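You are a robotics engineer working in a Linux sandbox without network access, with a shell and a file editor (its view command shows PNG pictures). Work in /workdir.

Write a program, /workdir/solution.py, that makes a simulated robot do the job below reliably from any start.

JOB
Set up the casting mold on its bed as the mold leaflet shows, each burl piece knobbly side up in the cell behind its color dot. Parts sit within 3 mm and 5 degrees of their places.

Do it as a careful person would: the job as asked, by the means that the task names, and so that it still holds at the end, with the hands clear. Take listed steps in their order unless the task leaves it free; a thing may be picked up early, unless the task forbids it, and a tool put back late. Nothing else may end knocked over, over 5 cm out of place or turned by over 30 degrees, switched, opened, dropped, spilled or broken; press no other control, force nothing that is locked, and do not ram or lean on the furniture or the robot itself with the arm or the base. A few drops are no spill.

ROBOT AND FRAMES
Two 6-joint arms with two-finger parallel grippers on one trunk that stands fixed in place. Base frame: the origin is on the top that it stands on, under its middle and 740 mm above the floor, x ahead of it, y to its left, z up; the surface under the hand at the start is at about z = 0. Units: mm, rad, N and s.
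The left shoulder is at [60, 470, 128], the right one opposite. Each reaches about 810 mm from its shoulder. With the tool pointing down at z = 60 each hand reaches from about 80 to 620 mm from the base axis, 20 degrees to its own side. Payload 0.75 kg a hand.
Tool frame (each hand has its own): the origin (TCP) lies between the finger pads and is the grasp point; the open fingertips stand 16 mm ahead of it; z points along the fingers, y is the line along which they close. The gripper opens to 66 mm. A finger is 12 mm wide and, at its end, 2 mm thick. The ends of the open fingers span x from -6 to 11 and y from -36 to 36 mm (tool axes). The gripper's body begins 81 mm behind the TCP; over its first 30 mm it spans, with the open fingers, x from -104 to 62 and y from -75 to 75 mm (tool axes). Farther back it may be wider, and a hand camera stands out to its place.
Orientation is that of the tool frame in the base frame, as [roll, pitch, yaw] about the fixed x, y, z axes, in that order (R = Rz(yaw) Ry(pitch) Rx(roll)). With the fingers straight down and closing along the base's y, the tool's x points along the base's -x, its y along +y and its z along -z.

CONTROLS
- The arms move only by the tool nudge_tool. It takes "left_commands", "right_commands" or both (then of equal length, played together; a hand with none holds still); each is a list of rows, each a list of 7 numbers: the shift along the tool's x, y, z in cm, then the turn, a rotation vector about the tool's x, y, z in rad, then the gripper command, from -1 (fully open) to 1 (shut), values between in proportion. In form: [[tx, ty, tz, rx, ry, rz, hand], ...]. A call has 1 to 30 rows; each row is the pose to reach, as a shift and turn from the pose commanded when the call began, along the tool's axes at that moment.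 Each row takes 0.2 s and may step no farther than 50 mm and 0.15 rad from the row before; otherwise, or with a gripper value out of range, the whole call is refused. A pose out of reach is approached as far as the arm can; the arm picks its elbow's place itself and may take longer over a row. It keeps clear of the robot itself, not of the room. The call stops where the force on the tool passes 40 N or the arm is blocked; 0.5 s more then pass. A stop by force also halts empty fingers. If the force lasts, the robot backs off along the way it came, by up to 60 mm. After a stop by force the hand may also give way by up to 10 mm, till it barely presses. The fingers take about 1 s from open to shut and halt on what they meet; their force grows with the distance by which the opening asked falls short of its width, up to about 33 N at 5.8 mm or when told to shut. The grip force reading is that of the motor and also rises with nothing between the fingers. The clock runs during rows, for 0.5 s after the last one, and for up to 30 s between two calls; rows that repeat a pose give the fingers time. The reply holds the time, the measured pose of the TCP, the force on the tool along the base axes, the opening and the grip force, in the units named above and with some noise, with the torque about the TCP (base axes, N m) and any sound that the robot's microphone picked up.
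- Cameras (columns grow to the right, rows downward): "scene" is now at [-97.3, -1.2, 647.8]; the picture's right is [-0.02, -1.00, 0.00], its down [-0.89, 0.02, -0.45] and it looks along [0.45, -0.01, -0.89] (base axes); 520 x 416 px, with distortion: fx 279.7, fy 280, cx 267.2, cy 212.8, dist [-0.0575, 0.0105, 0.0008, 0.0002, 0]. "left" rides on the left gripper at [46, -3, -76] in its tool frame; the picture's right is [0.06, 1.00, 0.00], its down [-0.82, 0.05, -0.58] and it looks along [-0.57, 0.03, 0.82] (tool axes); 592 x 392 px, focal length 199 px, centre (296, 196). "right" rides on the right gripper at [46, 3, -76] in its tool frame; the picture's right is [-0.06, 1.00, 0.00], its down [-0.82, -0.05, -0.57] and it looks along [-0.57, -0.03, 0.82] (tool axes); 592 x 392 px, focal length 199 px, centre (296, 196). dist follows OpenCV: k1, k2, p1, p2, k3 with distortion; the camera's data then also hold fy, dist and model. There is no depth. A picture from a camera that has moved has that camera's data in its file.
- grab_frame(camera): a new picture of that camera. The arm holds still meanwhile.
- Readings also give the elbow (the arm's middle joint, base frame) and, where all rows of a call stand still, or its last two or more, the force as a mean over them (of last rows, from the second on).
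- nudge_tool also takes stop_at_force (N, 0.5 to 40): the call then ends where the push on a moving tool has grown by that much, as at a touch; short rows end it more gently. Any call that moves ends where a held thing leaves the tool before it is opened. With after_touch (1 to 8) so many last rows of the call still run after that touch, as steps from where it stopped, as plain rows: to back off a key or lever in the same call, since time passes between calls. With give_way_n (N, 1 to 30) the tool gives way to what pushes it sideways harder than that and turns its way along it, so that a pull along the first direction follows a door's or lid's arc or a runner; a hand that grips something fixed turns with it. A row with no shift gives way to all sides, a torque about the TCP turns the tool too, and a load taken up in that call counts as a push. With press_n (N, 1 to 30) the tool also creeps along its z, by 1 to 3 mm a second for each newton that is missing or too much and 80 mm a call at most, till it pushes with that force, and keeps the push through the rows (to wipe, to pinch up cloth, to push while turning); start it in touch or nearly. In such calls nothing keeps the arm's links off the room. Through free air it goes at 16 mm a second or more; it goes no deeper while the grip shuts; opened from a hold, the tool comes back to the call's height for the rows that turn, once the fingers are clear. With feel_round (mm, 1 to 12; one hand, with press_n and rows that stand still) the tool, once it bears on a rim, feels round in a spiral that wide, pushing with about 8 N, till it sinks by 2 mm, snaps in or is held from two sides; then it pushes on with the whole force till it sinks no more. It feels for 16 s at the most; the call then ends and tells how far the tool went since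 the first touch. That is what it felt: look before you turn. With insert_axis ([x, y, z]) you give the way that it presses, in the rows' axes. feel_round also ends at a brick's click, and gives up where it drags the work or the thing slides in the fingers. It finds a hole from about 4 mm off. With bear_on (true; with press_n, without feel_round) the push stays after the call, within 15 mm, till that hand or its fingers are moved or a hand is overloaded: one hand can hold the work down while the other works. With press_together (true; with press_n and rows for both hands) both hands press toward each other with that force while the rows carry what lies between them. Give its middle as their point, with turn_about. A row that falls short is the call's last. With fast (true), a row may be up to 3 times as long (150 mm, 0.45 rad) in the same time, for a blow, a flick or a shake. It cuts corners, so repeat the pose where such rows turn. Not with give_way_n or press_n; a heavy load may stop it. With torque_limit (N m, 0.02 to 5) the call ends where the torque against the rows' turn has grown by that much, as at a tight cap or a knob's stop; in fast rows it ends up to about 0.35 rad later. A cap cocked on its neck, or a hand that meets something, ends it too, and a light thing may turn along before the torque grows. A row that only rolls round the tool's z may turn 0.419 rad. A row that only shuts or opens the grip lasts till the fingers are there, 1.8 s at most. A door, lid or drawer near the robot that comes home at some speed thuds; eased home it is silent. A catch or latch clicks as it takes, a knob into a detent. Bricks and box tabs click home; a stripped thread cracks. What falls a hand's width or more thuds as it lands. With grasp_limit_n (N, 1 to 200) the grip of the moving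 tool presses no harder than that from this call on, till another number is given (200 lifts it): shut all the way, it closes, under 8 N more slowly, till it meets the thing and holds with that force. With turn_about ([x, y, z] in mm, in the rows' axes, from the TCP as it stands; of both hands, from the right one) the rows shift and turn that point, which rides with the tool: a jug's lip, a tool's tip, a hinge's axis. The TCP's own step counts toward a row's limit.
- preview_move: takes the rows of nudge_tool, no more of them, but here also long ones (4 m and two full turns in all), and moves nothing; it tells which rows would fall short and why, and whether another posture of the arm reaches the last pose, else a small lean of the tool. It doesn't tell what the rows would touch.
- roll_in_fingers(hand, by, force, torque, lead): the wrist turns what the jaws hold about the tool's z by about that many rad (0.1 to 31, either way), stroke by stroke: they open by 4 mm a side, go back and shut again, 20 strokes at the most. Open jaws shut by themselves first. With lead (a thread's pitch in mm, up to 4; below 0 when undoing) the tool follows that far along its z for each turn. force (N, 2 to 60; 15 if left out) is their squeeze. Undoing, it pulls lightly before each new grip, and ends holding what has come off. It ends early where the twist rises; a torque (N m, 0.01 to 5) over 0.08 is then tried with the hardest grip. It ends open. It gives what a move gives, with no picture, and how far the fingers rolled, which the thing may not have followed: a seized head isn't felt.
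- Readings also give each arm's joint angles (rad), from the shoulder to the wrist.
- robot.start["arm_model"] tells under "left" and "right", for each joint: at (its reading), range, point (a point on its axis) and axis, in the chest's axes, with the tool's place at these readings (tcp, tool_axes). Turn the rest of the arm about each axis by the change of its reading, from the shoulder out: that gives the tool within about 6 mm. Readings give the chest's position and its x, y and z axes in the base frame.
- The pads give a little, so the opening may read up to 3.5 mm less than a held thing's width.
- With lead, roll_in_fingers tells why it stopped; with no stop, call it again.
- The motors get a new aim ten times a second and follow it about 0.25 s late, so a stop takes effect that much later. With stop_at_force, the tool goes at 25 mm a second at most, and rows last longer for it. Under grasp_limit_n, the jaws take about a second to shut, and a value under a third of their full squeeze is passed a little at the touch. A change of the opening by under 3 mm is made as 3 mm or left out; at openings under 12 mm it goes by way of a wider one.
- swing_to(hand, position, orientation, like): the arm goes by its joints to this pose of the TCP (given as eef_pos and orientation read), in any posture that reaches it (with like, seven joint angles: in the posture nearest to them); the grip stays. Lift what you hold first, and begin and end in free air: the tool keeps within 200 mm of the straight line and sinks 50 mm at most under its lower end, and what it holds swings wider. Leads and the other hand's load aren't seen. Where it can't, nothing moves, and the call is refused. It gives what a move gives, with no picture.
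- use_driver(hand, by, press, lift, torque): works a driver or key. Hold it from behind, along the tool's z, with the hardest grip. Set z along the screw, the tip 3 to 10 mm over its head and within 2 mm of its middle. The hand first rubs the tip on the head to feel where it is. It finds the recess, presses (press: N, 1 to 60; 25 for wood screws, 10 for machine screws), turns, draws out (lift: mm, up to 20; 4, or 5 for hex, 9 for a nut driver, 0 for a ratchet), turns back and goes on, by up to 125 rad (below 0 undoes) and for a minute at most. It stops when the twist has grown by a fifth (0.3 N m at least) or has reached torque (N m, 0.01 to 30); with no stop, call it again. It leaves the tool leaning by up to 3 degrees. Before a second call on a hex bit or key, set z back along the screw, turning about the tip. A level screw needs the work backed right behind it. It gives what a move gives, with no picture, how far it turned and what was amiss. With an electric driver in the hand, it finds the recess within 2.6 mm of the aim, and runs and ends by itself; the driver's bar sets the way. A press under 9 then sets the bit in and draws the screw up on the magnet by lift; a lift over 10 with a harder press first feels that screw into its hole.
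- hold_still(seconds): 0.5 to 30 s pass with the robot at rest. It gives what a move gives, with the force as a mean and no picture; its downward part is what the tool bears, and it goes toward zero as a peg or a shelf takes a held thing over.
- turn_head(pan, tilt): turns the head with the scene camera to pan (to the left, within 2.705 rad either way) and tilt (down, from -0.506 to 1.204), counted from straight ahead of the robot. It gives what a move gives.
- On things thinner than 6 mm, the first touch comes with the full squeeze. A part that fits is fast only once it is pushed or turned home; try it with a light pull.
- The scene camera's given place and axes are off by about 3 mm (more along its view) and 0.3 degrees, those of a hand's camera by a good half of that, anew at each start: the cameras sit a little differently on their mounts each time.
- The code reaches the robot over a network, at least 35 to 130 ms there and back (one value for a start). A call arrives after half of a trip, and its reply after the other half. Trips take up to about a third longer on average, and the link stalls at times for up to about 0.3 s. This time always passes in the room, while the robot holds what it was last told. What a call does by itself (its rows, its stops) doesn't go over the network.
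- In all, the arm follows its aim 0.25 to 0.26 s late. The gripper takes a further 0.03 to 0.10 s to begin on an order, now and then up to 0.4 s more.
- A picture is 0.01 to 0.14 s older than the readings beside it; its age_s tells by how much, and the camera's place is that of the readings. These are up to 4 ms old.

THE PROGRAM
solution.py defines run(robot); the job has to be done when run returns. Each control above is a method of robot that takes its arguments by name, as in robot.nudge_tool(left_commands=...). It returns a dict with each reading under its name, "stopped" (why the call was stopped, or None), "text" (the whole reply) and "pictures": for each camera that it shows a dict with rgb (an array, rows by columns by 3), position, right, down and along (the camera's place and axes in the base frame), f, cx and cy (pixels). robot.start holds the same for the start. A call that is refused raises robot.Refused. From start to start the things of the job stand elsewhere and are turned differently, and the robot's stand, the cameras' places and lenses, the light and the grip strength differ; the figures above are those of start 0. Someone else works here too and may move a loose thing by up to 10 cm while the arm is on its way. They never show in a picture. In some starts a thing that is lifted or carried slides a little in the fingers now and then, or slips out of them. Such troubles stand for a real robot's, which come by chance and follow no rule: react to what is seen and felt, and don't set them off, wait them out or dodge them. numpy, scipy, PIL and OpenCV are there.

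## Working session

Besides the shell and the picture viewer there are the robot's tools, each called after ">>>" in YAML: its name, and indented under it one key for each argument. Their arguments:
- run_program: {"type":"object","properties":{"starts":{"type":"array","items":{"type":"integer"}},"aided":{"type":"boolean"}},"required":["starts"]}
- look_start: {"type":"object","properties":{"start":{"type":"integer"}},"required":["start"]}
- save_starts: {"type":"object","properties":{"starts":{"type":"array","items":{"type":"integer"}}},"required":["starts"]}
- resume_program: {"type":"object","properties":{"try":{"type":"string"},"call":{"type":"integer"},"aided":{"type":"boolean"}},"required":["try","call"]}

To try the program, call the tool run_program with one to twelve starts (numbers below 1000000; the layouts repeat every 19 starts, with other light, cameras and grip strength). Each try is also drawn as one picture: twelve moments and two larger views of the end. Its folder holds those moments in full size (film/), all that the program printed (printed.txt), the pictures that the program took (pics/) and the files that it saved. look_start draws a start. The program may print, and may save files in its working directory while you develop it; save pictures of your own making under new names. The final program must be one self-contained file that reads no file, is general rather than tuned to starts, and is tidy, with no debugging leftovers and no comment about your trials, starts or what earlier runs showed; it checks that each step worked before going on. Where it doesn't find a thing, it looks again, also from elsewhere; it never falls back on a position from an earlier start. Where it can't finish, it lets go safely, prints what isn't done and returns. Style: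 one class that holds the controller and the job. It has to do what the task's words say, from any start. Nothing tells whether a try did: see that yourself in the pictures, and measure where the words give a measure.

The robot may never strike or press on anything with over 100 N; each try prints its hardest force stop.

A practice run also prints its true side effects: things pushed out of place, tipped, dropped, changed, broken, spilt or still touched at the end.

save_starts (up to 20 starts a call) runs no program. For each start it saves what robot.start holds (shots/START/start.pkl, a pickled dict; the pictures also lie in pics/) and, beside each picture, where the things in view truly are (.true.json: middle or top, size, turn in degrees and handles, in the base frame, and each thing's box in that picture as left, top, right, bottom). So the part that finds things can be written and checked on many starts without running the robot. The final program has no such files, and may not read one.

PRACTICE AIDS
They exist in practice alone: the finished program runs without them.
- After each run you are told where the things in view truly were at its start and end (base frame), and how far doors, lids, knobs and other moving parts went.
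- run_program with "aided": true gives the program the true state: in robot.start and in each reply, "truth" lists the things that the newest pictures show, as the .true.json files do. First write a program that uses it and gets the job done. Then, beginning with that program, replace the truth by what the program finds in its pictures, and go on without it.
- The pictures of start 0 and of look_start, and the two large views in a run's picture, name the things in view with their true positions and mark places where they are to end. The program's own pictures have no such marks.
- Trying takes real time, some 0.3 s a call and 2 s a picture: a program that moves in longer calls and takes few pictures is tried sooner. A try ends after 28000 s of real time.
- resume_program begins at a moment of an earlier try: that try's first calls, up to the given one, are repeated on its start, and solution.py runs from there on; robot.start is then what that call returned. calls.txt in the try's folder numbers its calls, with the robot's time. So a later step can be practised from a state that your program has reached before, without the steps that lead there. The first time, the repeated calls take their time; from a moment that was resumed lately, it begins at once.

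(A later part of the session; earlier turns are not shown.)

```bash
cd /workdir && cat src/a_vision.py
```

```text
"""Set up the casting mold: two walls, four dividers, three burl pieces, two yokes.

The scene camera finds the parts roughly. The hand cameras fit box models of the bed and the
parts to the edges in their pictures; each view of the bed also calibrates that arm. A part is
measured in the fingers, steered over its seat, felt into it and checked there by a picture.
Lengths are in mm, angles in rad, and poses are 4 x 4 matrices in the base frame.
"""
from types import SimpleNamespace as Record

import cv2
import numpy as np
from scipy.spatial.transform import Rotation

PI = np.pi
HANDS = ('left', 'right')


# ------------------------------------------------------------------ poses

def pose(position=(0, 0, 0), rotation=None):
    result = np.eye(4)
    result[:3, 3] = position
    if rotation is not None:
        result[:3, :3] = rotation
    return result


def shift(x=0, y=0, z=0):
    return pose((x, y, z))


def turn(x=0, y=0, z=0):
    """The pose that turns by this rotation vector."""
    return pose(rotation=cv2.Rodrigues(np.array([x, y, z], float))[0])


def inverse(frame):
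    return pose(-frame[:3, :3].T @ frame[:3, 3], frame[:3, :3].T)


def carry(frame, points):
    """Points that are given in a frame, in the axes that the frame is given in."""
    return np.asarray(points) @ frame[:3, :3].T + frame[:3, 3]


def motion(twist, pivot=(0, 0, 0)):
    """The rigid motion that turns by twist[3:] about the pivot and shifts by twist[:3]."""
    return pose(np.add(pivot, twist[:3])) @ turn(*twist[3:]) @ pose(np.negative(pivot))


def offset(frame, origin):
    """The twist about its own origin that takes one pose (origin) to another (frame)."""
    rotation = Rotation.from_matrix(frame[:3, :3] @ origin[:3, :3].T)
    return np.r_[frame[:3, 3] - origin[:3, 3], rotation.as_rotvec()]


def spread(sigmas, frame=None):
    """The covariance of a twist whose six sigmas are given along a frame's axes."""
    axes = np.eye(6) if frame is None else np.kron(np.eye(2), frame[:3, :3])
    return (axes * np.square(sigmas)) @ axes.T


# ------------------------------------------------------------------ the things of the job

MAT, SLATE, WHITE, RED = (95, 130, 105), (72, 75, 80), (225, 239, 242), (190, 70, 55)
BLUE, ORANGE, PURPLE, WOOD = (66, 124, 185), (195, 130, 55), (130, 88, 170), (165, 143, 95)
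MAT_TOP, RACK_FLOOR, GROOVE_FLOOR, BED_TOP = 1.1, 5, 8.4, 14.1
WALL_Y, SLOT_X, CELL_X, NOTCH_X = 41, (-57, -19, 19, 57), (-38, 0, 38), 73
WALL_HEIGHT, NOTCH_FLOOR, YOKE_LEG = 46, 41, 23


def creases(boxes):
    """The ends of the creases of a union of boxes."""
    grid = [np.unique(boxes[:, axis]) for axis in range(3)]
    cells = np.stack(np.meshgrid(*[(g[1:] + g[:-1]) / 2 for g in grid], indexing='ij'), -1)
    cells = cells[..., None, :]
    solid = np.pad(((cells > boxes[..., 0]) & (cells < boxes[..., 1])).all(-1).any(-1), 1)
    lines = []
    for a, b, c in ((0, 1, 2), (1, 2, 0), (2, 0, 1)):
        bend = np.diff(np.diff(solid.transpose(a, b, c).astype(int), axis=1), axis=2) != 0
        for j, k in zip(*np.nonzero(bend.any(0))):
            for ends in grid[a][np.flatnonzero(np.diff(bend[:, j, k]))].reshape(-1, 2):
                line = np.zeros((2, 3))
                line[:, a], line[:, b], line[:, c] = ends, grid[b][j], grid[c][k]
                lines.append(line)
    return lines


def ring(x, y, z):
    """The sides of a level polygon with these corners."""
    corners = np.c_[x, y, np.full(len(x), z)]
    return list(zip(corners, np.roll(corners, 1, axis=0)))


def make_shape(kind, colour, boxes, dots=(), lines=(), steps=(2, 2, 2), rough=0):
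    """A model made of boxes, long along its x and standing on its z = 0, with dots on top.

    Its creases and the further lines are sampled at a step that depends on their direction.
    Its top may be rough by so many mm.
    """
    boxes = np.array(boxes, float).reshape(-1, 3, 2)
    low, high = boxes[..., 0].min(0), boxes[..., 1].max(0)
    lines = creases(boxes) + list(lines)
    angles = np.linspace(0, 2 * PI, 32, endpoint=False)
    for x, y, radius, _ in dots:
        lines += ring(x + radius * np.cos(angles), y + radius * np.sin(angles), high[2] + .4)
    points, directions = [], []
    for first, last in lines:
        length = np.linalg.norm(last - first)
        direction = (last - first) / length
        step = steps[np.abs(direction).argmax()]
        count = max(1, int((length - 1) / step))
        points += [(first + last) / 2 + (k - (count - 1) / 2) * step * direction for k in range(count)]
        directions += [direction] * count
    corners = np.array([(x, y, z) for x in (low[0], high[0]) for y in (low[1], high[1])
                        for z in (low[2], high[2])])
    points = np.array(points)
    return Record(kind=kind, colour=np.array(colour, float), boxes=boxes, dots=dots,
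                  points=points, directions=np.array(directions), corners=corners,
                  slack=rough * (points[:, 2] > high[2] - 3), size=high - low, middle=(low + high) / 2)


def make_bed():
    lands = ((-75, -WALL_Y - 6.5), (-WALL_Y + 6.5, WALL_Y - 6.5), (WALL_Y + 6.5, 70))
    boxes = [(-110, 110, -75, 70, MAT_TOP, GROOVE_FLOOR)]
    boxes += [(-110, 110, *land, MAT_TOP, BED_TOP) for land in lands]
    boxes += [(*end, -75, 70, MAT_TOP, BED_TOP) for end in ((-110, -85.5), (85.5, 110))]
    dots = [(x, -62, 8, colour) for x, colour in zip(CELL_X, (BLUE, ORANGE, PURPLE))]
    return make_shape('bed', SLATE, boxes, dots, steps=(3, 3, 3))


def make_wall():
    """The slots are in the wall's +y face."""
    inner, outer = NOTCH_X - 7.5, NOTCH_X + 7.5
    cuts = [-85, -outer, -inner, *(x + s for x in SLOT_X for s in (-4.5, 4.5)), inner, outer, 85]
    boxes = [(*land, -6, 6, 0, WALL_HEIGHT) for land in np.reshape(cuts, (-1, 2))]
    boxes += [(-inner, inner, -6, 2, 0, WALL_HEIGHT), (-85, -inner, -6, 6, 0, NOTCH_FLOOR),
              (inner, 85, -6, 6, 0, NOTCH_FLOOR)]
    return make_shape('wall', WHITE, boxes)


BED, WALL = make_bed(), make_wall()
DIVIDER = make_shape('divider', WHITE, [(-38.5, 38.5, -4, 4, 0, 39)], steps=(2, .5, 2),
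                     lines=ring((-37.5, 37.5, 37.5, -37.5), (-3, -3, 3, 3), 40))  # a bevelled top
YOKE = make_shape('yoke', RED, [(-57, 57, -6.8, 6.8, YOKE_LEG, 40), (-57, -48, -6.8, 6.8, 0, 40),
                                (48, 57, -6.8, 6.8, 0, 40)], steps=(2, 1, 2))
BURLS = [make_shape('burl', colour, [(-29, 29, -12.5, 12.5, 0, 31)], rough=1)
         for colour in (BLUE, ORANGE, PURPLE)]


def about_middle(shape, rotation):
    """A rotation of a shape about its middle, as a pose in the shape's frame."""
    return pose(shape.middle) @ rotation @ pose(-shape.middle)


def resting(shape, quarters):
    """The shape on the plane z = 0, rolled by so many quarter turns about its length."""
    height = shape.size[1 if quarters % 2 else 2]
    return shift(z=height / 2) @ turn(x=quarters * PI / 2) @ pose(-shape.middle)


# ------------------------------------------------------------------ pictures

def hue(rgb):
    light = np.log(np.maximum(rgb, 8))
    return light[..., ::2] - light[..., 1:2]


def make_view(picture):
    """A picture without distortion and colour cast, with its camera's pose as it is read."""
    lens = np.array([[picture['f'], 0, picture['cx']],
                     [0, picture.get('fy', picture['f']), picture['cy']], [0, 0, 1]], float)
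    rgb = picture['rgb']
    if 'dist' in picture:
        rgb = cv2.undistort(rgb, lens, np.array(picture['dist'], float))
    else:
        lens[:2, 2] -= .5
    image = rgb.astype(np.float32)
    red, green, blue = image.transpose(2, 0, 1)
    mat = (green > 1.15 * red) & (green > 1.08 * blue) & (green > 60)
    if mat.sum() > 1500:
        image *= (MAT / np.median(image[mat], axis=0)).astype(np.float32)
    axes = np.array([picture['right'], picture['down'], picture['along']]).T
    return Record(image=image, focal=np.diag(lens)[:2], centre=lens[:2, 2],
                  camera=pose(picture['position'], Rotation.from_matrix(axes).as_matrix()),
                  clear=np.ones(image.shape[:2], np.float32), only=None)


def mask_fingers(view, gap):
    """Mark the part of a hand camera's picture that the fingers cover."""
    shut = np.array([(0, 152), (-85, 189), (-132, 184), (-180, 215), (-195, 310), (-330, 395),
                     (-42, 395), (-31, 370), (-2, 190)])
    wide = np.array([(-69, 148), (-235, 184), (-297, 177), (-380, 200), (-400, 310), (-500, 395),
                     (-183, 395), (-135, 340), (-67, 170)])
    outline = shut + (wide - shut) * gap / 66
    cover = np.zeros(view.clear.shape, np.uint8)
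    for side in (1, -1):
        cv2.fillPoly(cover, [np.int32(outline * (side, 1) + (view.centre[0], 0))], 1)
    dark = cv2.GaussianBlur(view.image.max(2), (0, 0), 1) < 80
    cover = cv2.erode(cover, np.ones((17, 17))) | (cv2.dilate(cover, np.ones((27, 27))) & dark)
    view.clear = 1 - cv2.dilate(cover, np.ones((3, 3))).astype(np.float32)


def project(view, points):
    """Pixels and depths of points."""
    local = carry(inverse(view.camera), points)
    depth = np.maximum(local[..., 2:], 1e-3)
    return local[..., :2] / depth * view.focal + view.centre, depth[..., 0]


def rays(view, pixels):
    local = np.c_[(pixels - view.centre) / view.focal, np.ones(len(pixels))]
    return local @ view.camera[:3, :3].T


def at_height(view, pixels, height):
    """The points at a height that these pixels look at."""
    ray, eye = rays(view, pixels), view.camera[:3, 3]
    return eye + ray * ((height - eye[2]) / np.minimum(ray[:, 2], -1e-3))[:, None]


def sample(image, pixels, how=cv2.INTER_LINEAR):
    """The image's values at a 2D array of pixels; zero outside of it."""
    return cv2.remap(image, pixels.astype(np.float32), None, how)


def trace(view, pixels, bodies):
    """Depth and expected colour at these pixels."""
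    ray = rays(view, pixels)
    depth, colour = np.full(len(ray), 1e6), np.tile(np.array(MAT, float), (len(ray), 1))
    for body in bodies:
        outline, ahead = project(view, carry(body.pose, body.shape.corners))
        near = np.arange(len(ray))
        if ahead.min() > 1:
            near = near[((pixels >= outline.min(0)) & (pixels <= outline.max(0))).all(1)]
        eye = carry(inverse(body.pose), view.camera[:3, 3])
        local = ray[near] @ body.pose[:3, :3] + 1e-9
        low, high = ((body.shape.boxes[..., k] - eye).T[:, :, None] / local.T[:, None]
                     for k in (0, 1))
        entry = np.minimum(low, high)
        inside = entry.max(0)
        inside[(inside > np.maximum(low, high).min(0)) | (inside < 0)] = 2e6
        hit = np.flatnonzero(inside.min(0) < depth[near])
        box = inside[:, hit].argmin(0)
        depth[near[hit]] = inside[box, hit]
        upward = np.abs(body.pose[2, entry[:, box, hit].argmax(0)])
        colour[near[hit]] = body.shape.colour * (.55 + .45 * upward[:, None])
        spot = eye + local[hit] * inside[box, hit, None]
        for x, y, radius, paint in body.shape.dots:
            colour[near[hit[np.hypot(spot[:, 0] - x, spot[:, 1] - y) < radius]]] = paint
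        if view.only:
            colour[near[hit]] = body.shape.colour if body.shape is view.only else MAT
    return depth, colour


def visible_edges(view, targets, bodies, blind=False):
    """The targets' crease points that should show as a clean step of colour.

    Blind, all points in sight are given, and no step is foretold for them.
    """
    points = np.vstack([carry(t.pose, t.shape.points) for t in targets])
    points[:, 2] = np.maximum(points[:, 2], MAT_TOP)
    along = np.vstack([t.shape.directions @ t.pose[:3, :3].T for t in targets])
    pixels, depth = project(view, points)
    blur = np.hypot(1, np.hstack([t.shape.slack for t in targets]) * view.focal[0] / depth)
    tangent = project(view, points + .1 * along)[0] - pixels
    length = np.linalg.norm(tangent, axis=1)
    inside = (pixels > 3).all(1) & (pixels < np.array(view.clear.shape[::-1]) - 4).all(1)
    keep = np.flatnonzero(inside & (depth > 15) & (length * depth > .02 * view.focal[0]))
    keep = keep[trace(view, pixels[keep], bodies)[0] > depth[keep] - 1.5]
    normals = tangent[keep, ::-1] * (1, -1) / length[keep, None]
    if blind:
        return Record(points=points[keep], pixels=pixels[keep], normals=normals, blur=blur[keep],
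                      contrast=None)
    across = pixels[keep] + np.array([-2.2, -.3, .3, 2.2])[:, None, None] * normals
    colours = trace(view, across.reshape(-1, 2), bodies)[1].reshape(4, -1, 3)
    steps = np.diff(colours, axis=0)
    size = np.linalg.norm(steps, axis=2)
    column, row = across.round().astype(int).transpose(2, 0, 1)
    good = (size[1] > 20) & (size[0] < 10) & (size[2] < 10) & view.clear[row, column].all(0)
    keep = keep[good]
    return Record(points=points[keep], pixels=pixels[keep], normals=normals[good], blur=blur[keep],
                  contrast=steps[1, good],
                  tint=np.linalg.norm(hue(colours[2, good]) - hue(colours[1, good]), axis=1))


def edge_finder(view, edges, reach):
    """A function from shifts along the edges' normals to the way left to the nearest real edge.

    Both are counted in units of the edges' blur.
    """
    ticks = np.arange(-2 * reach - 3, 2 * reach + 4) / 2
    line = edges.pixels[:, None] + ticks[:, None] * edges.normals[:, None]
    side = edges.normals[:, None, ::-1] * (1, -1)
    profile = sum(sample(view.image, line + k * side, cv2.INTER_CUBIC) for k in (-1, 0, 1)) / 3
    if edges.contrast is None:
        step = np.linalg.norm(profile[:, 3:-1] - profile[:, 1:-3], axis=2)
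        real = step[:, 1:-1] > 12
    else:
        change = profile[:, 4:] - profile[:, :-4]
        expected = np.linalg.norm(edges.contrast, axis=1)[:, None]
        step = np.einsum('nsc,nc->ns', change, edges.contrast / expected)
        clear, hues = sample(view.clear, line) > .5, hue(profile)
        tint = np.linalg.norm(hues[:, 6:] - hues[:, :-6], axis=2)
        real = ((step > np.maximum(.2 * expected, .6 * np.linalg.norm(change, axis=2)))[:, 1:-1]
                & (tint >= .22 * edges.tint[:, None]) & clear[:, 5:-1] & clear[:, 1:-5])
    before, here, after = step[:, :-2], step[:, 1:-1], step[:, 2:]
    peak = real & (here >= before) & (here > after)
    ticks = ticks[3:-3]
    place = ticks + .25 * (before - after) / np.minimum(before - 2 * here + after, -1e-6)
    left = np.maximum.accumulate(np.where(peak, place, -1e3), axis=1)
    right = np.minimum.accumulate(np.where(peak, place, 1e3)[:, ::-1], axis=1)[:, ::-1]
    nearest = np.where(ticks - left < right - ticks, left, right)
    rows = np.arange(len(nearest))

    def way_left(shifts):
        columns = np.clip(2 * (shifts * edges.blur + reach) + .5, 0, 4 * reach).astype(int)
        return nearest[rows, columns] / edges.blur - shifts
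    return way_left


def align(view, targets, bodies, pivot, prior, noise=.7, blind=False):
    """The twist about the pivot that lays the targets' edges on those of the picture.

    prior is the covariance of that twist. The result holds the twist, its covariance, and how
    many edge points were expected and matched.
    """
    stiffness = np.linalg.inv(prior)
    twist, moved = np.zeros(6), Record(**vars(view))
    for limit in (45, 6, 3):
        moved.camera = inverse(motion(twist, pivot)) @ view.camera
        edges = visible_edges(moved, targets, bodies, blind)
        if len(edges.pixels) < 10:
            return Record(twist=np.zeros(6), spread=prior, expected=0, matched=0, share=0)
        local = carry(inverse(moved.camera), edges.points)
        pull = edges.normals * view.focal / local[:, 2:]
        pull = np.c_[pull, -(pull * local[:, :2]).sum(1) / local[:, 2]] @ moved.camera[:3, :3].T
        jacobian = np.c_[pull, np.cross(edges.points - pivot, pull)]
        sigma = np.sqrt(np.einsum('ni,ij,nj->n', jacobian, prior, jacobian))
        reach = int(np.clip(3.5 * np.percentile(sigma, 80) + 2, 3, limit))
        way_left = edge_finder(moved, edges, reach + int(2 * edges.blur.max() - 2))
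        jacobian /= edges.blur[:, None]
        steps = np.zeros((1, 6))
        if reach > 6:
            draws = np.random.default_rng(0).multivariate_normal(twist, 2 * prior, 60 * reach)
            votes = np.exp(-np.square(way_left(draws @ jacobian.T) / (1 + reach / 8))).sum(1)
            steps = np.vstack([steps, draws[np.argsort(-votes)[:12]]])
        for width in np.geomspace(1 + reach / 5, .8, 7):
            miss = way_left(steps @ jacobian.T)
            weighted = jacobian.T / (noise * (1 + np.square(miss / width)))[:, None] ** 2
            hessian = weighted @ jacobian + stiffness
            force = weighted @ miss[..., None] - stiffness @ (twist + steps)[..., None]
            steps = steps + np.linalg.solve(hessian, force)[..., 0]
        matched = np.exp(-np.square(way_left(steps @ jacobian.T) / 1.2)).sum(1)
        total = twist + steps
        best = np.argmax(matched - .5 * np.einsum('ni,ij,nj->n', total, stiffness, total))
        twist = total[best]
    return Record(twist=twist, spread=np.linalg.inv(hessian[best]), expected=len(edges.pixels),
                  matched=matched[best], share=matched[best] / len(edges.pixels))


def hue_map(view, colour):
    """For each pixel, how much it has this colour's hue."""
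    stray = np.linalg.norm(hue(view.image) - hue(colour), axis=2)
    return np.float32(np.exp(-(stray / (.55 * np.linalg.norm(hue(MAT) - hue(colour)))) ** 4))


def paint_map(view, colour):
    """For each pixel, how much it looks like a lit top face of this colour on the mat."""
    axis = np.subtract(colour, MAT)
    share = (view.image - np.float32(MAT)) @ axis / (axis @ axis)
    return np.float32(np.clip(np.minimum(share, 2.4 - share), 0, 1) * hue_map(view, colour))


def stencil(view, shape):
    """The view with this shape's hue painted flat, and all else as bare mat."""
    cover = cv2.GaussianBlur(cv2.medianBlur(hue_map(view, shape.colour), 3), (0, 0), .6)
    image = np.float32(MAT + cover[..., None] * (shape.colour - MAT))
    return Record(**{**vars(view), 'image': image, 'only': shape})


def silhouette(view, body):
    """A mask of the body's bounding box in the picture."""
    mask = np.zeros(view.clear.shape, np.uint8)
    pixels = project(view, carry(body.pose, body.shape.corners))[0].clip(-5e3, 5e3)
    return cv2.fillConvexPoly(mask, cv2.convexHull(np.int32(pixels.round())), 1)


def hue_share(view, body, bodies):
    """How much of what should be seen of a body has the body's hue."""
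    pixels = np.argwhere(silhouette(view, body) * view.clear > .5)[::5, ::-1]
    others = [other for other in bodies if other is not body]
    column, row = pixels[trace(view, pixels, [body])[0] < trace(view, pixels, others)[0]].T
    return hue_map(view, body.shape.colour)[row, column].sum() / (len(row) + 5)


def top_pattern(shape, quarters):
    """42 points along the top of a resting shape, then 48 points just round it."""
    ends = carry(resting(shape, quarters), shape.boxes.transpose(0, 2, 1))
    low, high = ends.min(1), ends.max(1)
    spots = np.random.default_rng(0).uniform(low.min(0) - 9, high.max(0) + 9, (3000, 3))
    outside = np.maximum(low - spots[:, None], spots[:, None] - high)[..., :2].max(2)
    distance = outside.min(1)
    spots[:, 2] = np.where(outside <= np.maximum(distance, 0)[:, None], high[:, 2], 0).max(1)
    inner = spots[distance < -1][:42]
    return np.vstack([inner[inner[:, 0].argsort()], spots[(distance > 3) & (distance < 8)][:48]])


def search_top(view, paint, seeds, shape, quarters, floor_at):
    """The best score and pose of a resting shape whose top is centred on one of the seeds."""
    rest = resting(shape, quarters)
    height = carry(rest, shape.corners)[:, 2].max()
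    floor = floor_at(at_height(view, seeds, height + BED_TOP))
    feet = at_height(view, seeds, height + floor) - (0, 0, height)
    pattern = top_pattern(shape, quarters)
    lopsided = shape is YOKE and quarters % 2
    best = Record(score=-2, pose=None)
    for yaw in np.arange(0, 2 * PI if lopsided else PI, 5 / shape.size[0]):
        seen = sample(paint, project(view, feet[:, None] + carry(turn(z=yaw), pattern))[0])
        thirds = seen[:, :42].reshape(-1, 3, 14).mean(2)
        scores = (thirds.min(1) + thirds.mean(1)) / 2 - seen[:, 42:].mean(1)
        if scores.max() > best.score:
            best = Record(score=scores.max(), pose=pose(feet[scores.argmax()]) @ turn(z=yaw) @ rest)
    return best


def seeds_in(view, paint, stride):
    """Pixels of this paint that look at the part of the table that the arms work on."""
    pixels = np.argwhere(paint > .45)[:, ::-1]
    pixels = pixels[(pixels @ (1, 2 if stride > 2 else 1)) % stride == 0].astype(float)
    spots = at_height(view, pixels, 30)
    return pixels[(spots[:, 0] > -40) & (spots[:, 0] < 680) & (np.abs(spots[:, 1]) < 530)]


def find_bed(view):
    """The bed's pose in the scene camera's picture, or None."""
    paint = paint_map(view, SLATE)
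    seeds = seeds_in(view, cv2.blur(paint, (21, 21)) * .8, 5)
    if not len(seeds):
        return None
    rough = search_top(view, paint, seeds, BED, 0, lambda spots: np.full(len(spots), MAT_TOP))
    fits = []
    for yaw in (0, PI):
        bed = Record(shape=BED, pose=rough.pose @ about_middle(BED, turn(z=yaw)))
        fit = align(view, [bed], [bed], bed.pose[:3, 3], spread((6, 6, .01, 1e-4, 1e-4, .05)))
        bed.pose = motion(fit.twist, bed.pose[:3, 3]) @ bed.pose
        dots = project(view, carry(bed.pose, [(x, y, BED_TOP) for x, y, _, _ in BED.dots]))[0]
        shown = [sample(paint_map(view, dot[3]), pixel[None, None]).item()
                 for dot, pixel in zip(BED.dots, dots)]
        fits.append((np.median(shown) * fit.share, bed.pose))
    score, found = max(fits, key=lambda item: item[0])
    return found if score > .2 else None


def find_leaflets(view):
    """A mask of the big white sheets, and the foot line of the nearest one as two points."""
    white = np.uint8(paint_map(view, WHITE) > .4)
    _, labels, stats, middles = cv2.connectedComponentsWithStats(white)
    sheets, feet = np.zeros_like(white), []
    for label in 1 + np.flatnonzero(stats[1:, cv2.CC_STAT_AREA] > 1500):
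        pixels = np.argwhere(labels == label)[:, ::-1]
        if at_height(view, pixels.astype(float), 0)[:, 0].max() < 750:
            continue
        lowest = np.array([(u, pixels[pixels[:, 0] == u, 1].max() + .5)
                           for u in np.unique(pixels[:, 0])])
        spots = at_height(view, lowest, 0)[:, :2]
        first, second = np.random.default_rng(0).choice(spots, (2, 300))
        normals = (second - first)[:, ::-1] * (1, -1) + 1e-6
        normals /= np.linalg.norm(normals, axis=1)[:, None]
        normals *= np.sign(normals[:, :1])
        behind = np.einsum('kni,ki->kn', spots - first[:, None], normals)
        best = ((np.abs(behind) < 5).sum(1) * (normals[:, 0] > .5)).argmax()
        ends = spots[np.abs(behind[best]) < 5][[0, -1]]
        pixels = pixels[(at_height(view, pixels, 0)[:, :2] - first[best]) @ normals[best] > -4]
        cv2.fillConvexPoly(sheets, cv2.convexHull(np.int32(pixels)), 1)
        feet.append(ends)
    return sheets, feet
```

```bash
cd /workdir && cat src/b_arm.py
```

```text
# ------------------------------------------------------------------ arms

UPPER_ARM, ELBOW_OFFSET, FOREARM, HAND_LENGTH = 300, 59.5, 300, 199.8
JOINT_LOW, JOINT_HIGH = (-3, -1.75, .1, -2.2, .3, -2.95), (3, 1.17, 2.9, 2.2, 2.15, 2.95)
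FRICTION_LAG = np.array([1.8, 10, 5.5, 2, 2, 2]) * 1e-3
DOWN = turn(y=PI)
FINGERTIP, FULL_GAP, TRAVEL_HEIGHT = 16, 66, 92
CAMERA_MOUNT = {'left': shift(46.4, -2.8, -76) @ turn(-.4901, -.4618, 1.4598),
                'right': shift(46.4, 2.8, -76) @ turn(-.4691, -.4980, 1.5744)}

# Errors of an arm: joint offsets, two sags, its base, its camera's mount, and a local remainder.
ARM_SIGMAS = np.r_[[.03] * 6, [.008] * 2, [3] * 3, [.003] * 3, [.5] * 3, [.002] * 3,
                   [.5] * 3, [.002] * 3]
LOCAL = slice(20, 26)


def tool_pose(shoulder, angles):
    waist, lift, elbow, roll, bend, spin = angles
    return (pose(shoulder) @ turn(z=waist) @ turn(y=lift) @ shift(ELBOW_OFFSET, 0, UPPER_ARM)
            @ turn(y=elbow) @ shift(z=FOREARM) @ turn(z=roll) @ turn(y=bend) @ turn(z=spin)
            @ shift(z=HAND_LENGTH))


def wrist_of(shoulder, tool):
    return tool[:3, 3] - HAND_LENGTH * tool[:3, 2] - shoulder


def joint_angles(shoulder, tool):
    wrist = wrist_of(shoulder, tool)
    upper, skew = np.hypot(UPPER_ARM, ELBOW_OFFSET), np.arctan2(ELBOW_OFFSET, UPPER_ARM)
    cosine = (wrist @ wrist - upper ** 2 - FOREARM ** 2) / (2 * upper * FOREARM)
    fold = np.arccos(np.clip(cosine, -1, .997))
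    waist = np.arctan2(wrist[1], wrist[0])
    lift = (np.arctan2(np.hypot(*wrist[:2]), wrist[2]) - skew
            - np.arctan2(FOREARM * np.sin(fold), upper + FOREARM * np.cos(fold)))
    rest = (turn(z=waist) @ turn(y=lift + fold + skew))[:3, :3].T @ tool[:3, :3]
    return np.array([waist, lift, fold + skew, np.arctan2(rest[1, 2], rest[0, 2]),
                     np.arccos(np.clip(rest[2, 2], -1, 1)), np.arctan2(rest[2, 1], -rest[2, 0])])


def true_tool(arm, reading, errors=None):
    """Where the tool is when it reads like this."""
    errors = arm.errors if errors is None else errors
    angles = joint_angles(arm.shoulder, reading)
    plain = tool_pose(arm.shoulder, angles)
    sag = np.hypot(*wrist_of(arm.shoulder, reading)[:2]) / 500, np.sin(angles[1] + angles[2])
    angles += errors[:6]
    angles[1:3] += errors[6:8] * sag
    return (motion(errors[8:14], (300, 0, 0)) @ tool_pose(arm.shoulder, angles)
            @ inverse(plain) @ reading @ motion(errors[LOCAL]))


def true_camera(arm, reading, errors=None):
    errors = arm.errors if errors is None else errors
    return true_tool(arm, reading, errors) @ CAMERA_MOUNT[arm.name] @ motion(errors[14:20])


def reading_for(arm, tool):
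    """What the arm has to read for its tool to be at this pose."""
    reading = tool
    for _ in range(4):
        reading = reading @ inverse(true_tool(arm, reading)) @ tool
    return reading


def hand_points(gap):
    """Points on the fingers and the gripper's body, in the tool's frame."""
    points = [(x, y, z) for x in np.linspace(-104, 62, 7) for y in np.linspace(-75, 75, 6)
              for z in (-81, -125)]
    points += [(x, y, -68) for x in (35, 60) for y in (-20, 20)]
    for back in (0, 5, 10, 16, 24, 34, 46, 60, 75):
        width, thickness = 5 + .28 * back, 2 + .33 * back
        points += [(x, side * (gap / 2 + y), FINGERTIP - back) for side in (1, -1)
                   for x in (-width, 0, width) for y in (0, thickness)]
    return np.array(points)


def distances(points, body):
    """From each point to the body; negative inside it."""
    local = carry(inverse(body.pose), points)[:, None]
    outside = np.maximum(body.shape.boxes[..., 0] - local, local - body.shape.boxes[..., 1])
    return (np.linalg.norm(np.maximum(outside, 0), axis=2) + np.minimum(outside.max(2), 0)).min(1)


def raised(frame, height):
    return shift(z=height) @ frame
```

```bash
cd /workdir && sed -n 1,380p src/c_job.py
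```

```text
# ------------------------------------------------------------------ the job

LEAN = .17  # by how much a part is leant as it enters its seat
TOUCH, PRESS = 2.5, 7  # the pushes (N) that tell a touch and that bring a part home


class Trouble(Exception):
    """A step did not work."""


class MoldSetter:
    """The controller of both arms, and the job that they do."""

    def __init__(self, robot):
        self.robot = robot
        self.arms = [self.make_arm(name) for name in HANDS]
        self.note(robot.start)
        self.bed = None
        self.seats = []
        self.parts = [Record(shape=shape, pose=None, guesses=[], seat=None)
                      for shape in [WALL] * 2 + [DIVIDER] * 4 + BURLS + [YOKE] * 2]
        self.leaflets = []
        self.scene = None

    # -------------------------------------------------------------- moving

    def make_arm(self, name):
        start = self.robot.start
        reading = self.read_pose(start, name)
        shoulder = np.add(start['arm_model'][name]['point'][1], start['chest position'])
        return Record(name=name, shoulder=shoulder, command=reading, reading=reading,
                      errors=np.zeros(len(ARM_SIGMAS)), spread=np.diag(ARM_SIGMAS ** 2),
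                      last_look=reading, lag=np.array([0, -.012, -.005, 0, 0, 0]),
                      heading=np.zeros(6), grip=-1.0, held=None, hold=None, width=0,
                      drags=[2], parked=False)

    @staticmethod
    def read_pose(reply, name):
        rotation = Rotation.from_euler('xyz', reply[name + '_orientation']).as_matrix()
        return pose(reply[name + '_eef_pos'], rotation)

    def note(self, reply):
        for arm in self.arms:
            arm.reading = self.read_pose(reply, arm.name)
            arm.tool = true_tool(arm, arm.reading)
            arm.gap = reply[arm.name + '_finger_gap']
            arm.push = reply[arm.name + '_wrist_force'][2]
            if arm.held:
                arm.held.pose = arm.tool @ arm.hold

    def play(self, arm, commands, **options):
        """Send the tool's command through these poses."""
        path = [arm.command]
        for command in commands:
            start, step = path[-1], offset(command, path[-1])
            count = int(max(np.linalg.norm(step[:3]) / 48, np.linalg.norm(step[3:]) / .145)) + 1
            path += [motion(step * (k + 1) / count, start[:3, 3]) @ start for k in range(count)]
        for first in range(1, len(path), 30):
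            steps = [offset(inverse(arm.command) @ command, np.eye(4))
                     for command in path[first:first + 30]]
            rows = [[*(step[:3] / 10).tolist(), *step[3:].tolist(), arm.grip] for step in steps]
            try:
                reply = self.robot.nudge_tool(**{arm.name + '_commands': rows}, **options)
            except self.robot.Refused as refusal:
                raise Trouble(f'a move was refused: {refusal}')
            arm.command = arm.command @ motion(steps[-1])
            self.note(reply)
            if reply['stopped']:
                arm.command, arm.heading = arm.reading, np.zeros(6)
                raise Trouble(f'the {arm.name} arm stopped: {reply["stopped"]}')
            if arm.held and arm.gap < arm.width - 4:
                raise Trouble(f'the {arm.held.shape.kind} has slipped out')

    @staticmethod
    def path(arm, start, goal, stride):
        """Poses along a straight line, with the wrist turning as its joints allow."""
        first, last = (joint_angles(arm.shoulder, end) for end in (start, goal))
        way = goal[:3, 3] - start[:3, 3]
        count = int(max(np.linalg.norm(way) / stride, np.abs(last - first).max() / .12)) + 1
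        return [pose(start[:3, 3] + share * way,
                     tool_pose(arm.shoulder, first + share * (last - first))[:3, :3])
                for share in np.arange(1, count + 1) / count]

    def go(self, arm, goal, stride=30):
        """Move the tool through free air, allowing for the joints' sag and friction."""
        commands, previous = [], joint_angles(arm.shoulder, arm.reading)
        for waypoint in self.path(arm, arm.reading, reading_for(arm, goal), stride):
            angles = joint_angles(arm.shoulder, waypoint)
            moving = np.abs(angles - previous) > .12 * FRICTION_LAG + 3e-4
            arm.heading = np.where(moving, np.sign(angles - previous), arm.heading)
            commands.append(tool_pose(arm.shoulder, angles + arm.lag + FRICTION_LAG * arm.heading))
            previous = angles
        arm.parked = False
        self.play(arm, commands)
        behind = joint_angles(arm.shoulder, arm.command) - joint_angles(arm.shoulder, arm.reading)
        arm.lag = np.clip(behind - FRICTION_LAG * arm.heading, -.07, .07)

    def creep(self, arm, *twists, pivot=(0, 0, 0)):
        """Add small twists to the command, one after the other, gently."""
        now, commands = joint_angles(arm.shoulder, arm.reading), []
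        angles = joint_angles(arm.shoulder, arm.command)
        for twist in twists:
            goal = reading_for(arm, motion(twist, pivot) @ arm.tool)
            change = joint_angles(arm.shoulder, goal) - now
            count = 3 + int(np.abs(change).max() / .02)
            commands += [tool_pose(arm.shoulder, angles + change * (k + 1) / count)
                         for k in range(count)]
            angles = angles + change
        self.play(arm, commands + commands[-1:] * 2)

    def reach(self, arm, goal, within=1.5, tries=5, stride=30):
        """Go to a pose in free air and correct till the tool is there."""
        for _ in range(tries):
            self.go(arm, goal, stride)
            miss = offset(goal, arm.tool)
            if np.linalg.norm(miss * (1, 1, .6, 100, 100, 100)) < within:
                return
        if np.linalg.norm(miss[:3]) > within + 4:
            raise Trouble(f'the {arm.name} arm does not get to its goal')

    @staticmethod
    def outline(arm):
        """Points on the hand and on what it holds, in the tool's frame."""
        held = [carry(arm.hold, arm.held.shape.corners)] if arm.held else []
        return np.vstack([hand_points(arm.gap), *held])

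    def lowest(self, arm, tool):
        return carry(tool, self.outline(arm))[:, 2].min()

    def rise(self, arm):
        """Straight up, till everything on the table is passed over."""
        missing = TRAVEL_HEIGHT - self.lowest(arm, arm.tool)
        if missing > 12:
            self.go(arm, raised(arm.tool, missing), stride=12)

    def cross(self, arm, goal):
        """Up and across to a pose, or to over it, by a way that keeps off the leaflets."""
        self.rise(arm)
        goal = raised(goal, max(TRAVEL_HEIGHT - self.lowest(arm, goal), 0))
        points = self.outline(arm)
        enough = min(30, *(self.room(carry(end, points)) - 3 for end in (arm.tool, goal)))
        direct = self.path(arm, arm.tool, goal, 20)
        routes = [[goal]] + [[shift(x) @ direct[int(share * len(direct))], goal]
                             for x in (-40, 40, -80, 80, -120, -160) for share in (.5, .25, .75)]

        def room_along(route):
            return min(enough, *(self.room(carry(tool, points))
                                 for start, end in zip([arm.tool] + route, route)
                                 for tool in self.path(arm, start, end, 20)))
        if room_along(routes[0]) < enough:
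            routes = [max(routes, key=room_along)]
        for waypoint in routes[0]:
            self.go(arm, waypoint)

    def travel(self, arm, goal, within=3):
        """Up, across and down to a pose, with the other arm out of the way."""
        for other in self.arms:
            if other is not arm and not other.held:
                self.park(other)
        across = offset(goal, arm.tool)
        if np.hypot(*across[:2]) > 12 or np.linalg.norm(across[3:]) > .2:
            self.cross(arm, goal)
        self.reach(arm, goal, within, stride=15)

    def park(self, arm):
        if not arm.parked:
            self.cross(arm, shift(240, 500 * np.sign(arm.shoulder[1]), 170) @ DOWN)
            arm.parked = True

    def set_gap(self, arm, gap):
        grip = float(np.clip(1 - gap / (FULL_GAP / 2), -1, 1))
        if abs(grip - arm.grip) > .01:
            arm.grip = grip
            self.play(arm, [arm.command] * 2)

    # -------------------------------------------------------------- seeing

    def bodies(self):
        return [self.bed] + [part for part in self.parts if part.pose is not None]

    def floor_at(self, spots):
        """The height of what a thing would stand on at these spots."""
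        local = np.abs(carry(inverse(self.bed.pose), spots) - BED.middle)
        return np.where((local[:, :2] < BED.size[:2] / 2).all(1), BED_TOP, 0)

    def survey(self):
        """Find the bed, the leaflets and the loose parts with the scene camera."""
        for arm in self.arms:
            self.park(arm)
        self.robot.turn_head(pan=0, tilt=1.05)
        view = self.scene = make_view(self.robot.grab_frame(camera='scene')['pictures']['scene'])
        if self.bed is None:
            found = find_bed(view)
            if found is None:
                raise Trouble('the bed is not in sight')
            self.bed = Record(shape=BED, pose=found)
            self.seats = self.make_seats(found)
        taken, self.leaflets = find_leaflets(view)
        for x, y, _, _ in BED.dots:
            dot = project(view, carry(self.bed.pose, (x, y, BED_TOP)))[0]
            cv2.circle(taken, tuple(int(u) for u in dot.round()), 3, 1, -1)
        for part in sorted(self.parts, key=lambda part: part.seat is None):
            if part.seat is None:
                self.spot(part, view, paint_map(view, part.shape.colour) * (1 - taken))
            if part.pose is not None:
                taken |= cv2.dilate(silhouette(view, part), np.ones((3, 3)))

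    def spot(self, part, view, paint):
        """Guess a part's pose, standing and lying, from the best match of its top."""
        part.pose, part.guesses = None, []
        seeds = seeds_in(view, paint, 2)
        wood = cv2.blur(hue_map(view, WOOD), (17, 17)) * (part.shape is DIVIDER)

        def floor(spots):
            racked = sample(wood, project(view, spots * (1, 1, 0))[0][None])[0] > .2
            return np.maximum(self.floor_at(spots), RACK_FLOOR * racked)
        if len(seeds):
            standing = search_top(view, paint, seeds, part.shape, 0, floor)
            if standing.score > .2:
                prior = spread((5, 5, .01, 1e-4, 1e-4, 4 / part.shape.size[0]))
                part.guesses = [self.fit_part(view, part, guess.pose, prior).pose
                                for guess in (standing,)]
                part.pose = part.guesses[0]

    @staticmethod
    def make_seats(bed):
        """The places of the parts in the leaflet's order, each with its depth and a way to slide in.

        Walls slide outward, which leaves the dividers the most room. The others slide toward
        the middle, which does not tip the walls.
        """
        def seat(name, shape, x, y, z, yaw, depth, slide):
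            return Record(name=name, shape=shape, part=None, depth=depth,
                          slide=bed[:3, :2] @ slide, pose=bed @ shift(x, y, z) @ turn(z=yaw))
        top = GROOVE_FLOOR + WALL_HEIGHT
        notch = GROOVE_FLOOR + NOTCH_FLOOR
        return ([seat(f'{name} wall', WALL, 0, y, GROOVE_FLOOR, yaw, BED_TOP - GROOVE_FLOOR,
                      (1, np.sign(y))) for name, y, yaw in (('near', -WALL_Y, 0), ('far', WALL_Y, PI))]
                + [seat(f'divider {k + 1}', DIVIDER, x, 0, BED_TOP, PI / 2, top - BED_TOP,
                        (-np.sign(x), 0)) for k, x in enumerate(SLOT_X)]
                + [seat(f'{name} burl piece', shape, x, 0, BED_TOP, PI / 2, top - BED_TOP, (0, 0))
                   for name, shape, x in zip(('blue', 'orange', 'purple'), BURLS, CELL_X)]
                + [seat(f'{name} yoke', YOKE, x, 0, notch - YOKE_LEG, PI / 2, top - notch,
                        (-np.sign(x), 0)) for name, x in (('left', -NOTCH_X), ('right', NOTCH_X))])

    def look(self, arm):
        """Take a picture with a hand's camera, and calibrate the arm on the mold in it."""
        view = make_view(self.robot.grab_frame(camera=arm.name)['pictures'][arm.name])
        mask_fingers(view, arm.gap)
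        kept = np.exp(-np.linalg.norm(offset(arm.reading, arm.last_look) * (1, 1, 1, 200, 200, 200))
                      / 150 - .02)
        arm.last_look = arm.reading
        arm.errors[LOCAL] *= kept
        arm.spread[LOCAL] *= kept
        arm.spread[:, LOCAL] *= kept
        arm.spread[LOCAL, LOCAL] += np.diag(ARM_SIGMAS[LOCAL] ** 2) * (1 - kept ** 2)
        self.place_camera(arm, view)
        view.agreement = self.calibrate(arm, view)
        return view

    @staticmethod
    def place_camera(arm, view):
        view.camera = true_camera(arm, arm.reading)
        arm.tool = true_tool(arm, arm.reading)
        if arm.held:
            arm.held.pose = arm.tool @ arm.hold

    def calibrate(self, arm, view):
        """Update the arm's errors from the bed and the seated parts, as a Kalman filter does."""
        nudges = np.diag(ARM_SIGMAS * .01)
        gain = np.array([offset(true_camera(arm, arm.reading, arm.errors + nudge), view.camera)
                         for nudge in nudges]).T / np.diag(nudges)
        prior = gain @ arm.spread @ gain.T
        fixed = [self.bed] + [p for p in self.parts if p.seat and p.shape.kind in ('wall', 'divider')]
        fit = align(view, fixed, self.bodies(), view.camera[:3, 3], prior, noise=1)
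        if fit.matched < 50 or fit.share < .5:
            return 0
        blend = arm.spread @ gain.T @ np.linalg.inv(prior)
        arm.errors = arm.errors - blend @ fit.twist
        arm.spread = arm.spread - blend @ (prior - fit.spread) @ blend.T
        self.place_camera(arm, view)
        return fit.share

    def fit_part(self, view, part, guess, prior, pivot=None, blind=False):
        """The pose near the guess at which the part fits the picture best."""
        trial = Record(shape=part.shape, pose=guess)
        if part.shape.kind == 'burl':
            view = stencil(view, part.shape)
        pivot = carry(guess, part.shape.middle) if pivot is None else pivot
        others = [body for body in self.bodies() if body is not part]
        fit = align(view, [trial], [trial] + others, pivot, prior, blind=blind)
        fit.pose = motion(fit.twist, pivot) @ guess
        return fit

    def measure_held(self, arm, view):
        """Update the held part's pose in the tool. It can slide down and swing between the pads."""
        part = arm.held
        view = Record(**{**vars(view), 'clear': np.ones_like(view.clear)})
        level = np.cross(arm.tool[:3, 1], (0, 0, 1))
        level /= np.linalg.norm(level)
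        pads = pose(rotation=np.c_[level, arm.tool[:3, 1], np.cross(level, arm.tool[:3, 1])])
        fits = [self.fit_part(view, part, part.pose, spread(sigmas, pads), arm.tool[:3, 3],
                              blind=part.shape is DIVIDER)
                for sigmas in ((.5, .2, .4, .002, .006, .003), (1.5, .2, 5, .002, .06, .003))]
        fit = fits[int(fits[1].matched > 1.08 * fits[0].matched + 3)]
        if fit.share > .3:
            part.pose, arm.hold = fit.pose, inverse(arm.tool) @ fit.pose
        return fit.share > .3

    def identify(self, view, part):
        """Choose among a loose part's guesses and their flips. True if one fits the picture."""
        flips = [turn(), turn(z=PI)] if part.shape is WALL else [turn()]
        guesses = [guess @ about_middle(part.shape, flip)
                   for guess in part.guesses or [part.pose] for flip in flips]
        prior = spread((6, 6, .2, .003, .003, 7 / part.shape.size[0]))
        fit = max((self.fit_part(view, part, guess, prior) for guess in guesses),
                  key=lambda fit: fit.matched / (fit.expected + 15))
        if fit.share < (.4 if part.shape.kind == 'burl' else .5) or fit.matched < 15:
            return False
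        part.pose, part.guesses = fit.pose, []
        return True

    # -------------------------------------------------------------- planning

    @staticmethod
    def grasps(shape):
        """Ways to hold an upright part: the tool's pose in its frame, the width, and a cost.

        The fingers do not fit beside a burl piece in its cell, so it is let go from a height.
        """
        depth, places = {'wall': (26, (0, -38, 38)), 'divider': (21, (5,)), 'yoke': (13, (12,)),
                         'burl': (12, (0,))}[shape.kind]
        for quarter in range(0, 4, 1 if shape.kind == 'burl' else 2):
            width = shape.size[1 - quarter % 2]
            drop = (23, 3)[quarter % 2] if shape.kind == 'burl' else 0
            for lean in np.radians((0, 10, 20, 30, -12, -24)):
                for place in places:
                    tool = (shift(z=shape.size[2] - depth) @ turn(z=quarter * PI / 2)
                            @ shift(x=-place) @ turn(y=-lean) @ DOWN @ shift(z=-FINGERTIP))
                    cost = (12 if lean < 0 else 5) * abs(lean) + abs(place) / 12 + 200 * (drop > 20)
                    yield Record(tool=tool, width=width, cost=cost, drop=drop,
                                 opening=min(width + 24, FULL_GAP))

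    def strain(self, arm, tool):
        """The cost of working at this pose and of hovering over it."""
        cost = 0
        for each in (tool, raised(tool, 75)):
            angles = joint_angles(arm.shoulder, each)
            stretch = np.linalg.norm(wrist_of(arm.shoulder, each))
            if stretch > 588 or (angles < JOINT_LOW).any() or (angles > JOINT_HIGH).any():
                return np.inf
            cost += max(stretch - 500, 0) ** 2 / 800 + max(280 - stretch, 0) ** 2 / 400
        return cost

    def room(self, points):
        """The least distance from these points to the camera's pole and the leaflets."""
        least = np.hypot(points[:, 0], points[:, 1]).min() - 35
        for first, last in self.leaflets:
            length = np.linalg.norm(last - first)
            along = (last - first) / length
            ahead = np.array([-along[1], along[0]]) * np.sign(-along[1])
            before = .33 * points[:, 2] - (points[:, :2] - first) @ ahead
            beside = np.abs((points[:, :2] - (first + last) / 2) @ along) - length / 2
            least = min(least, np.maximum(before, beside).min())
        return least

    def crowding(self, tool, gap, part):
        """The cost of how near the hand comes to other things at this pose."""
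        points = carry(tool, hand_points(gap))
        low = points[points[:, 2] < 90]
        near = min([distances(low, body).min() for body in self.bodies() if body is not part
                    and np.linalg.norm(body.pose[:3, 3] - tool[:3, 3]) < 230] + [low[:, 2].min()])
        room = self.room(points)
        if near < 0 or room < 8:
            return np.inf
        return 60 / (near + 2) + max(35 - room, 0) ** 2 / 30

    def options(self, part, frame, picking):
```

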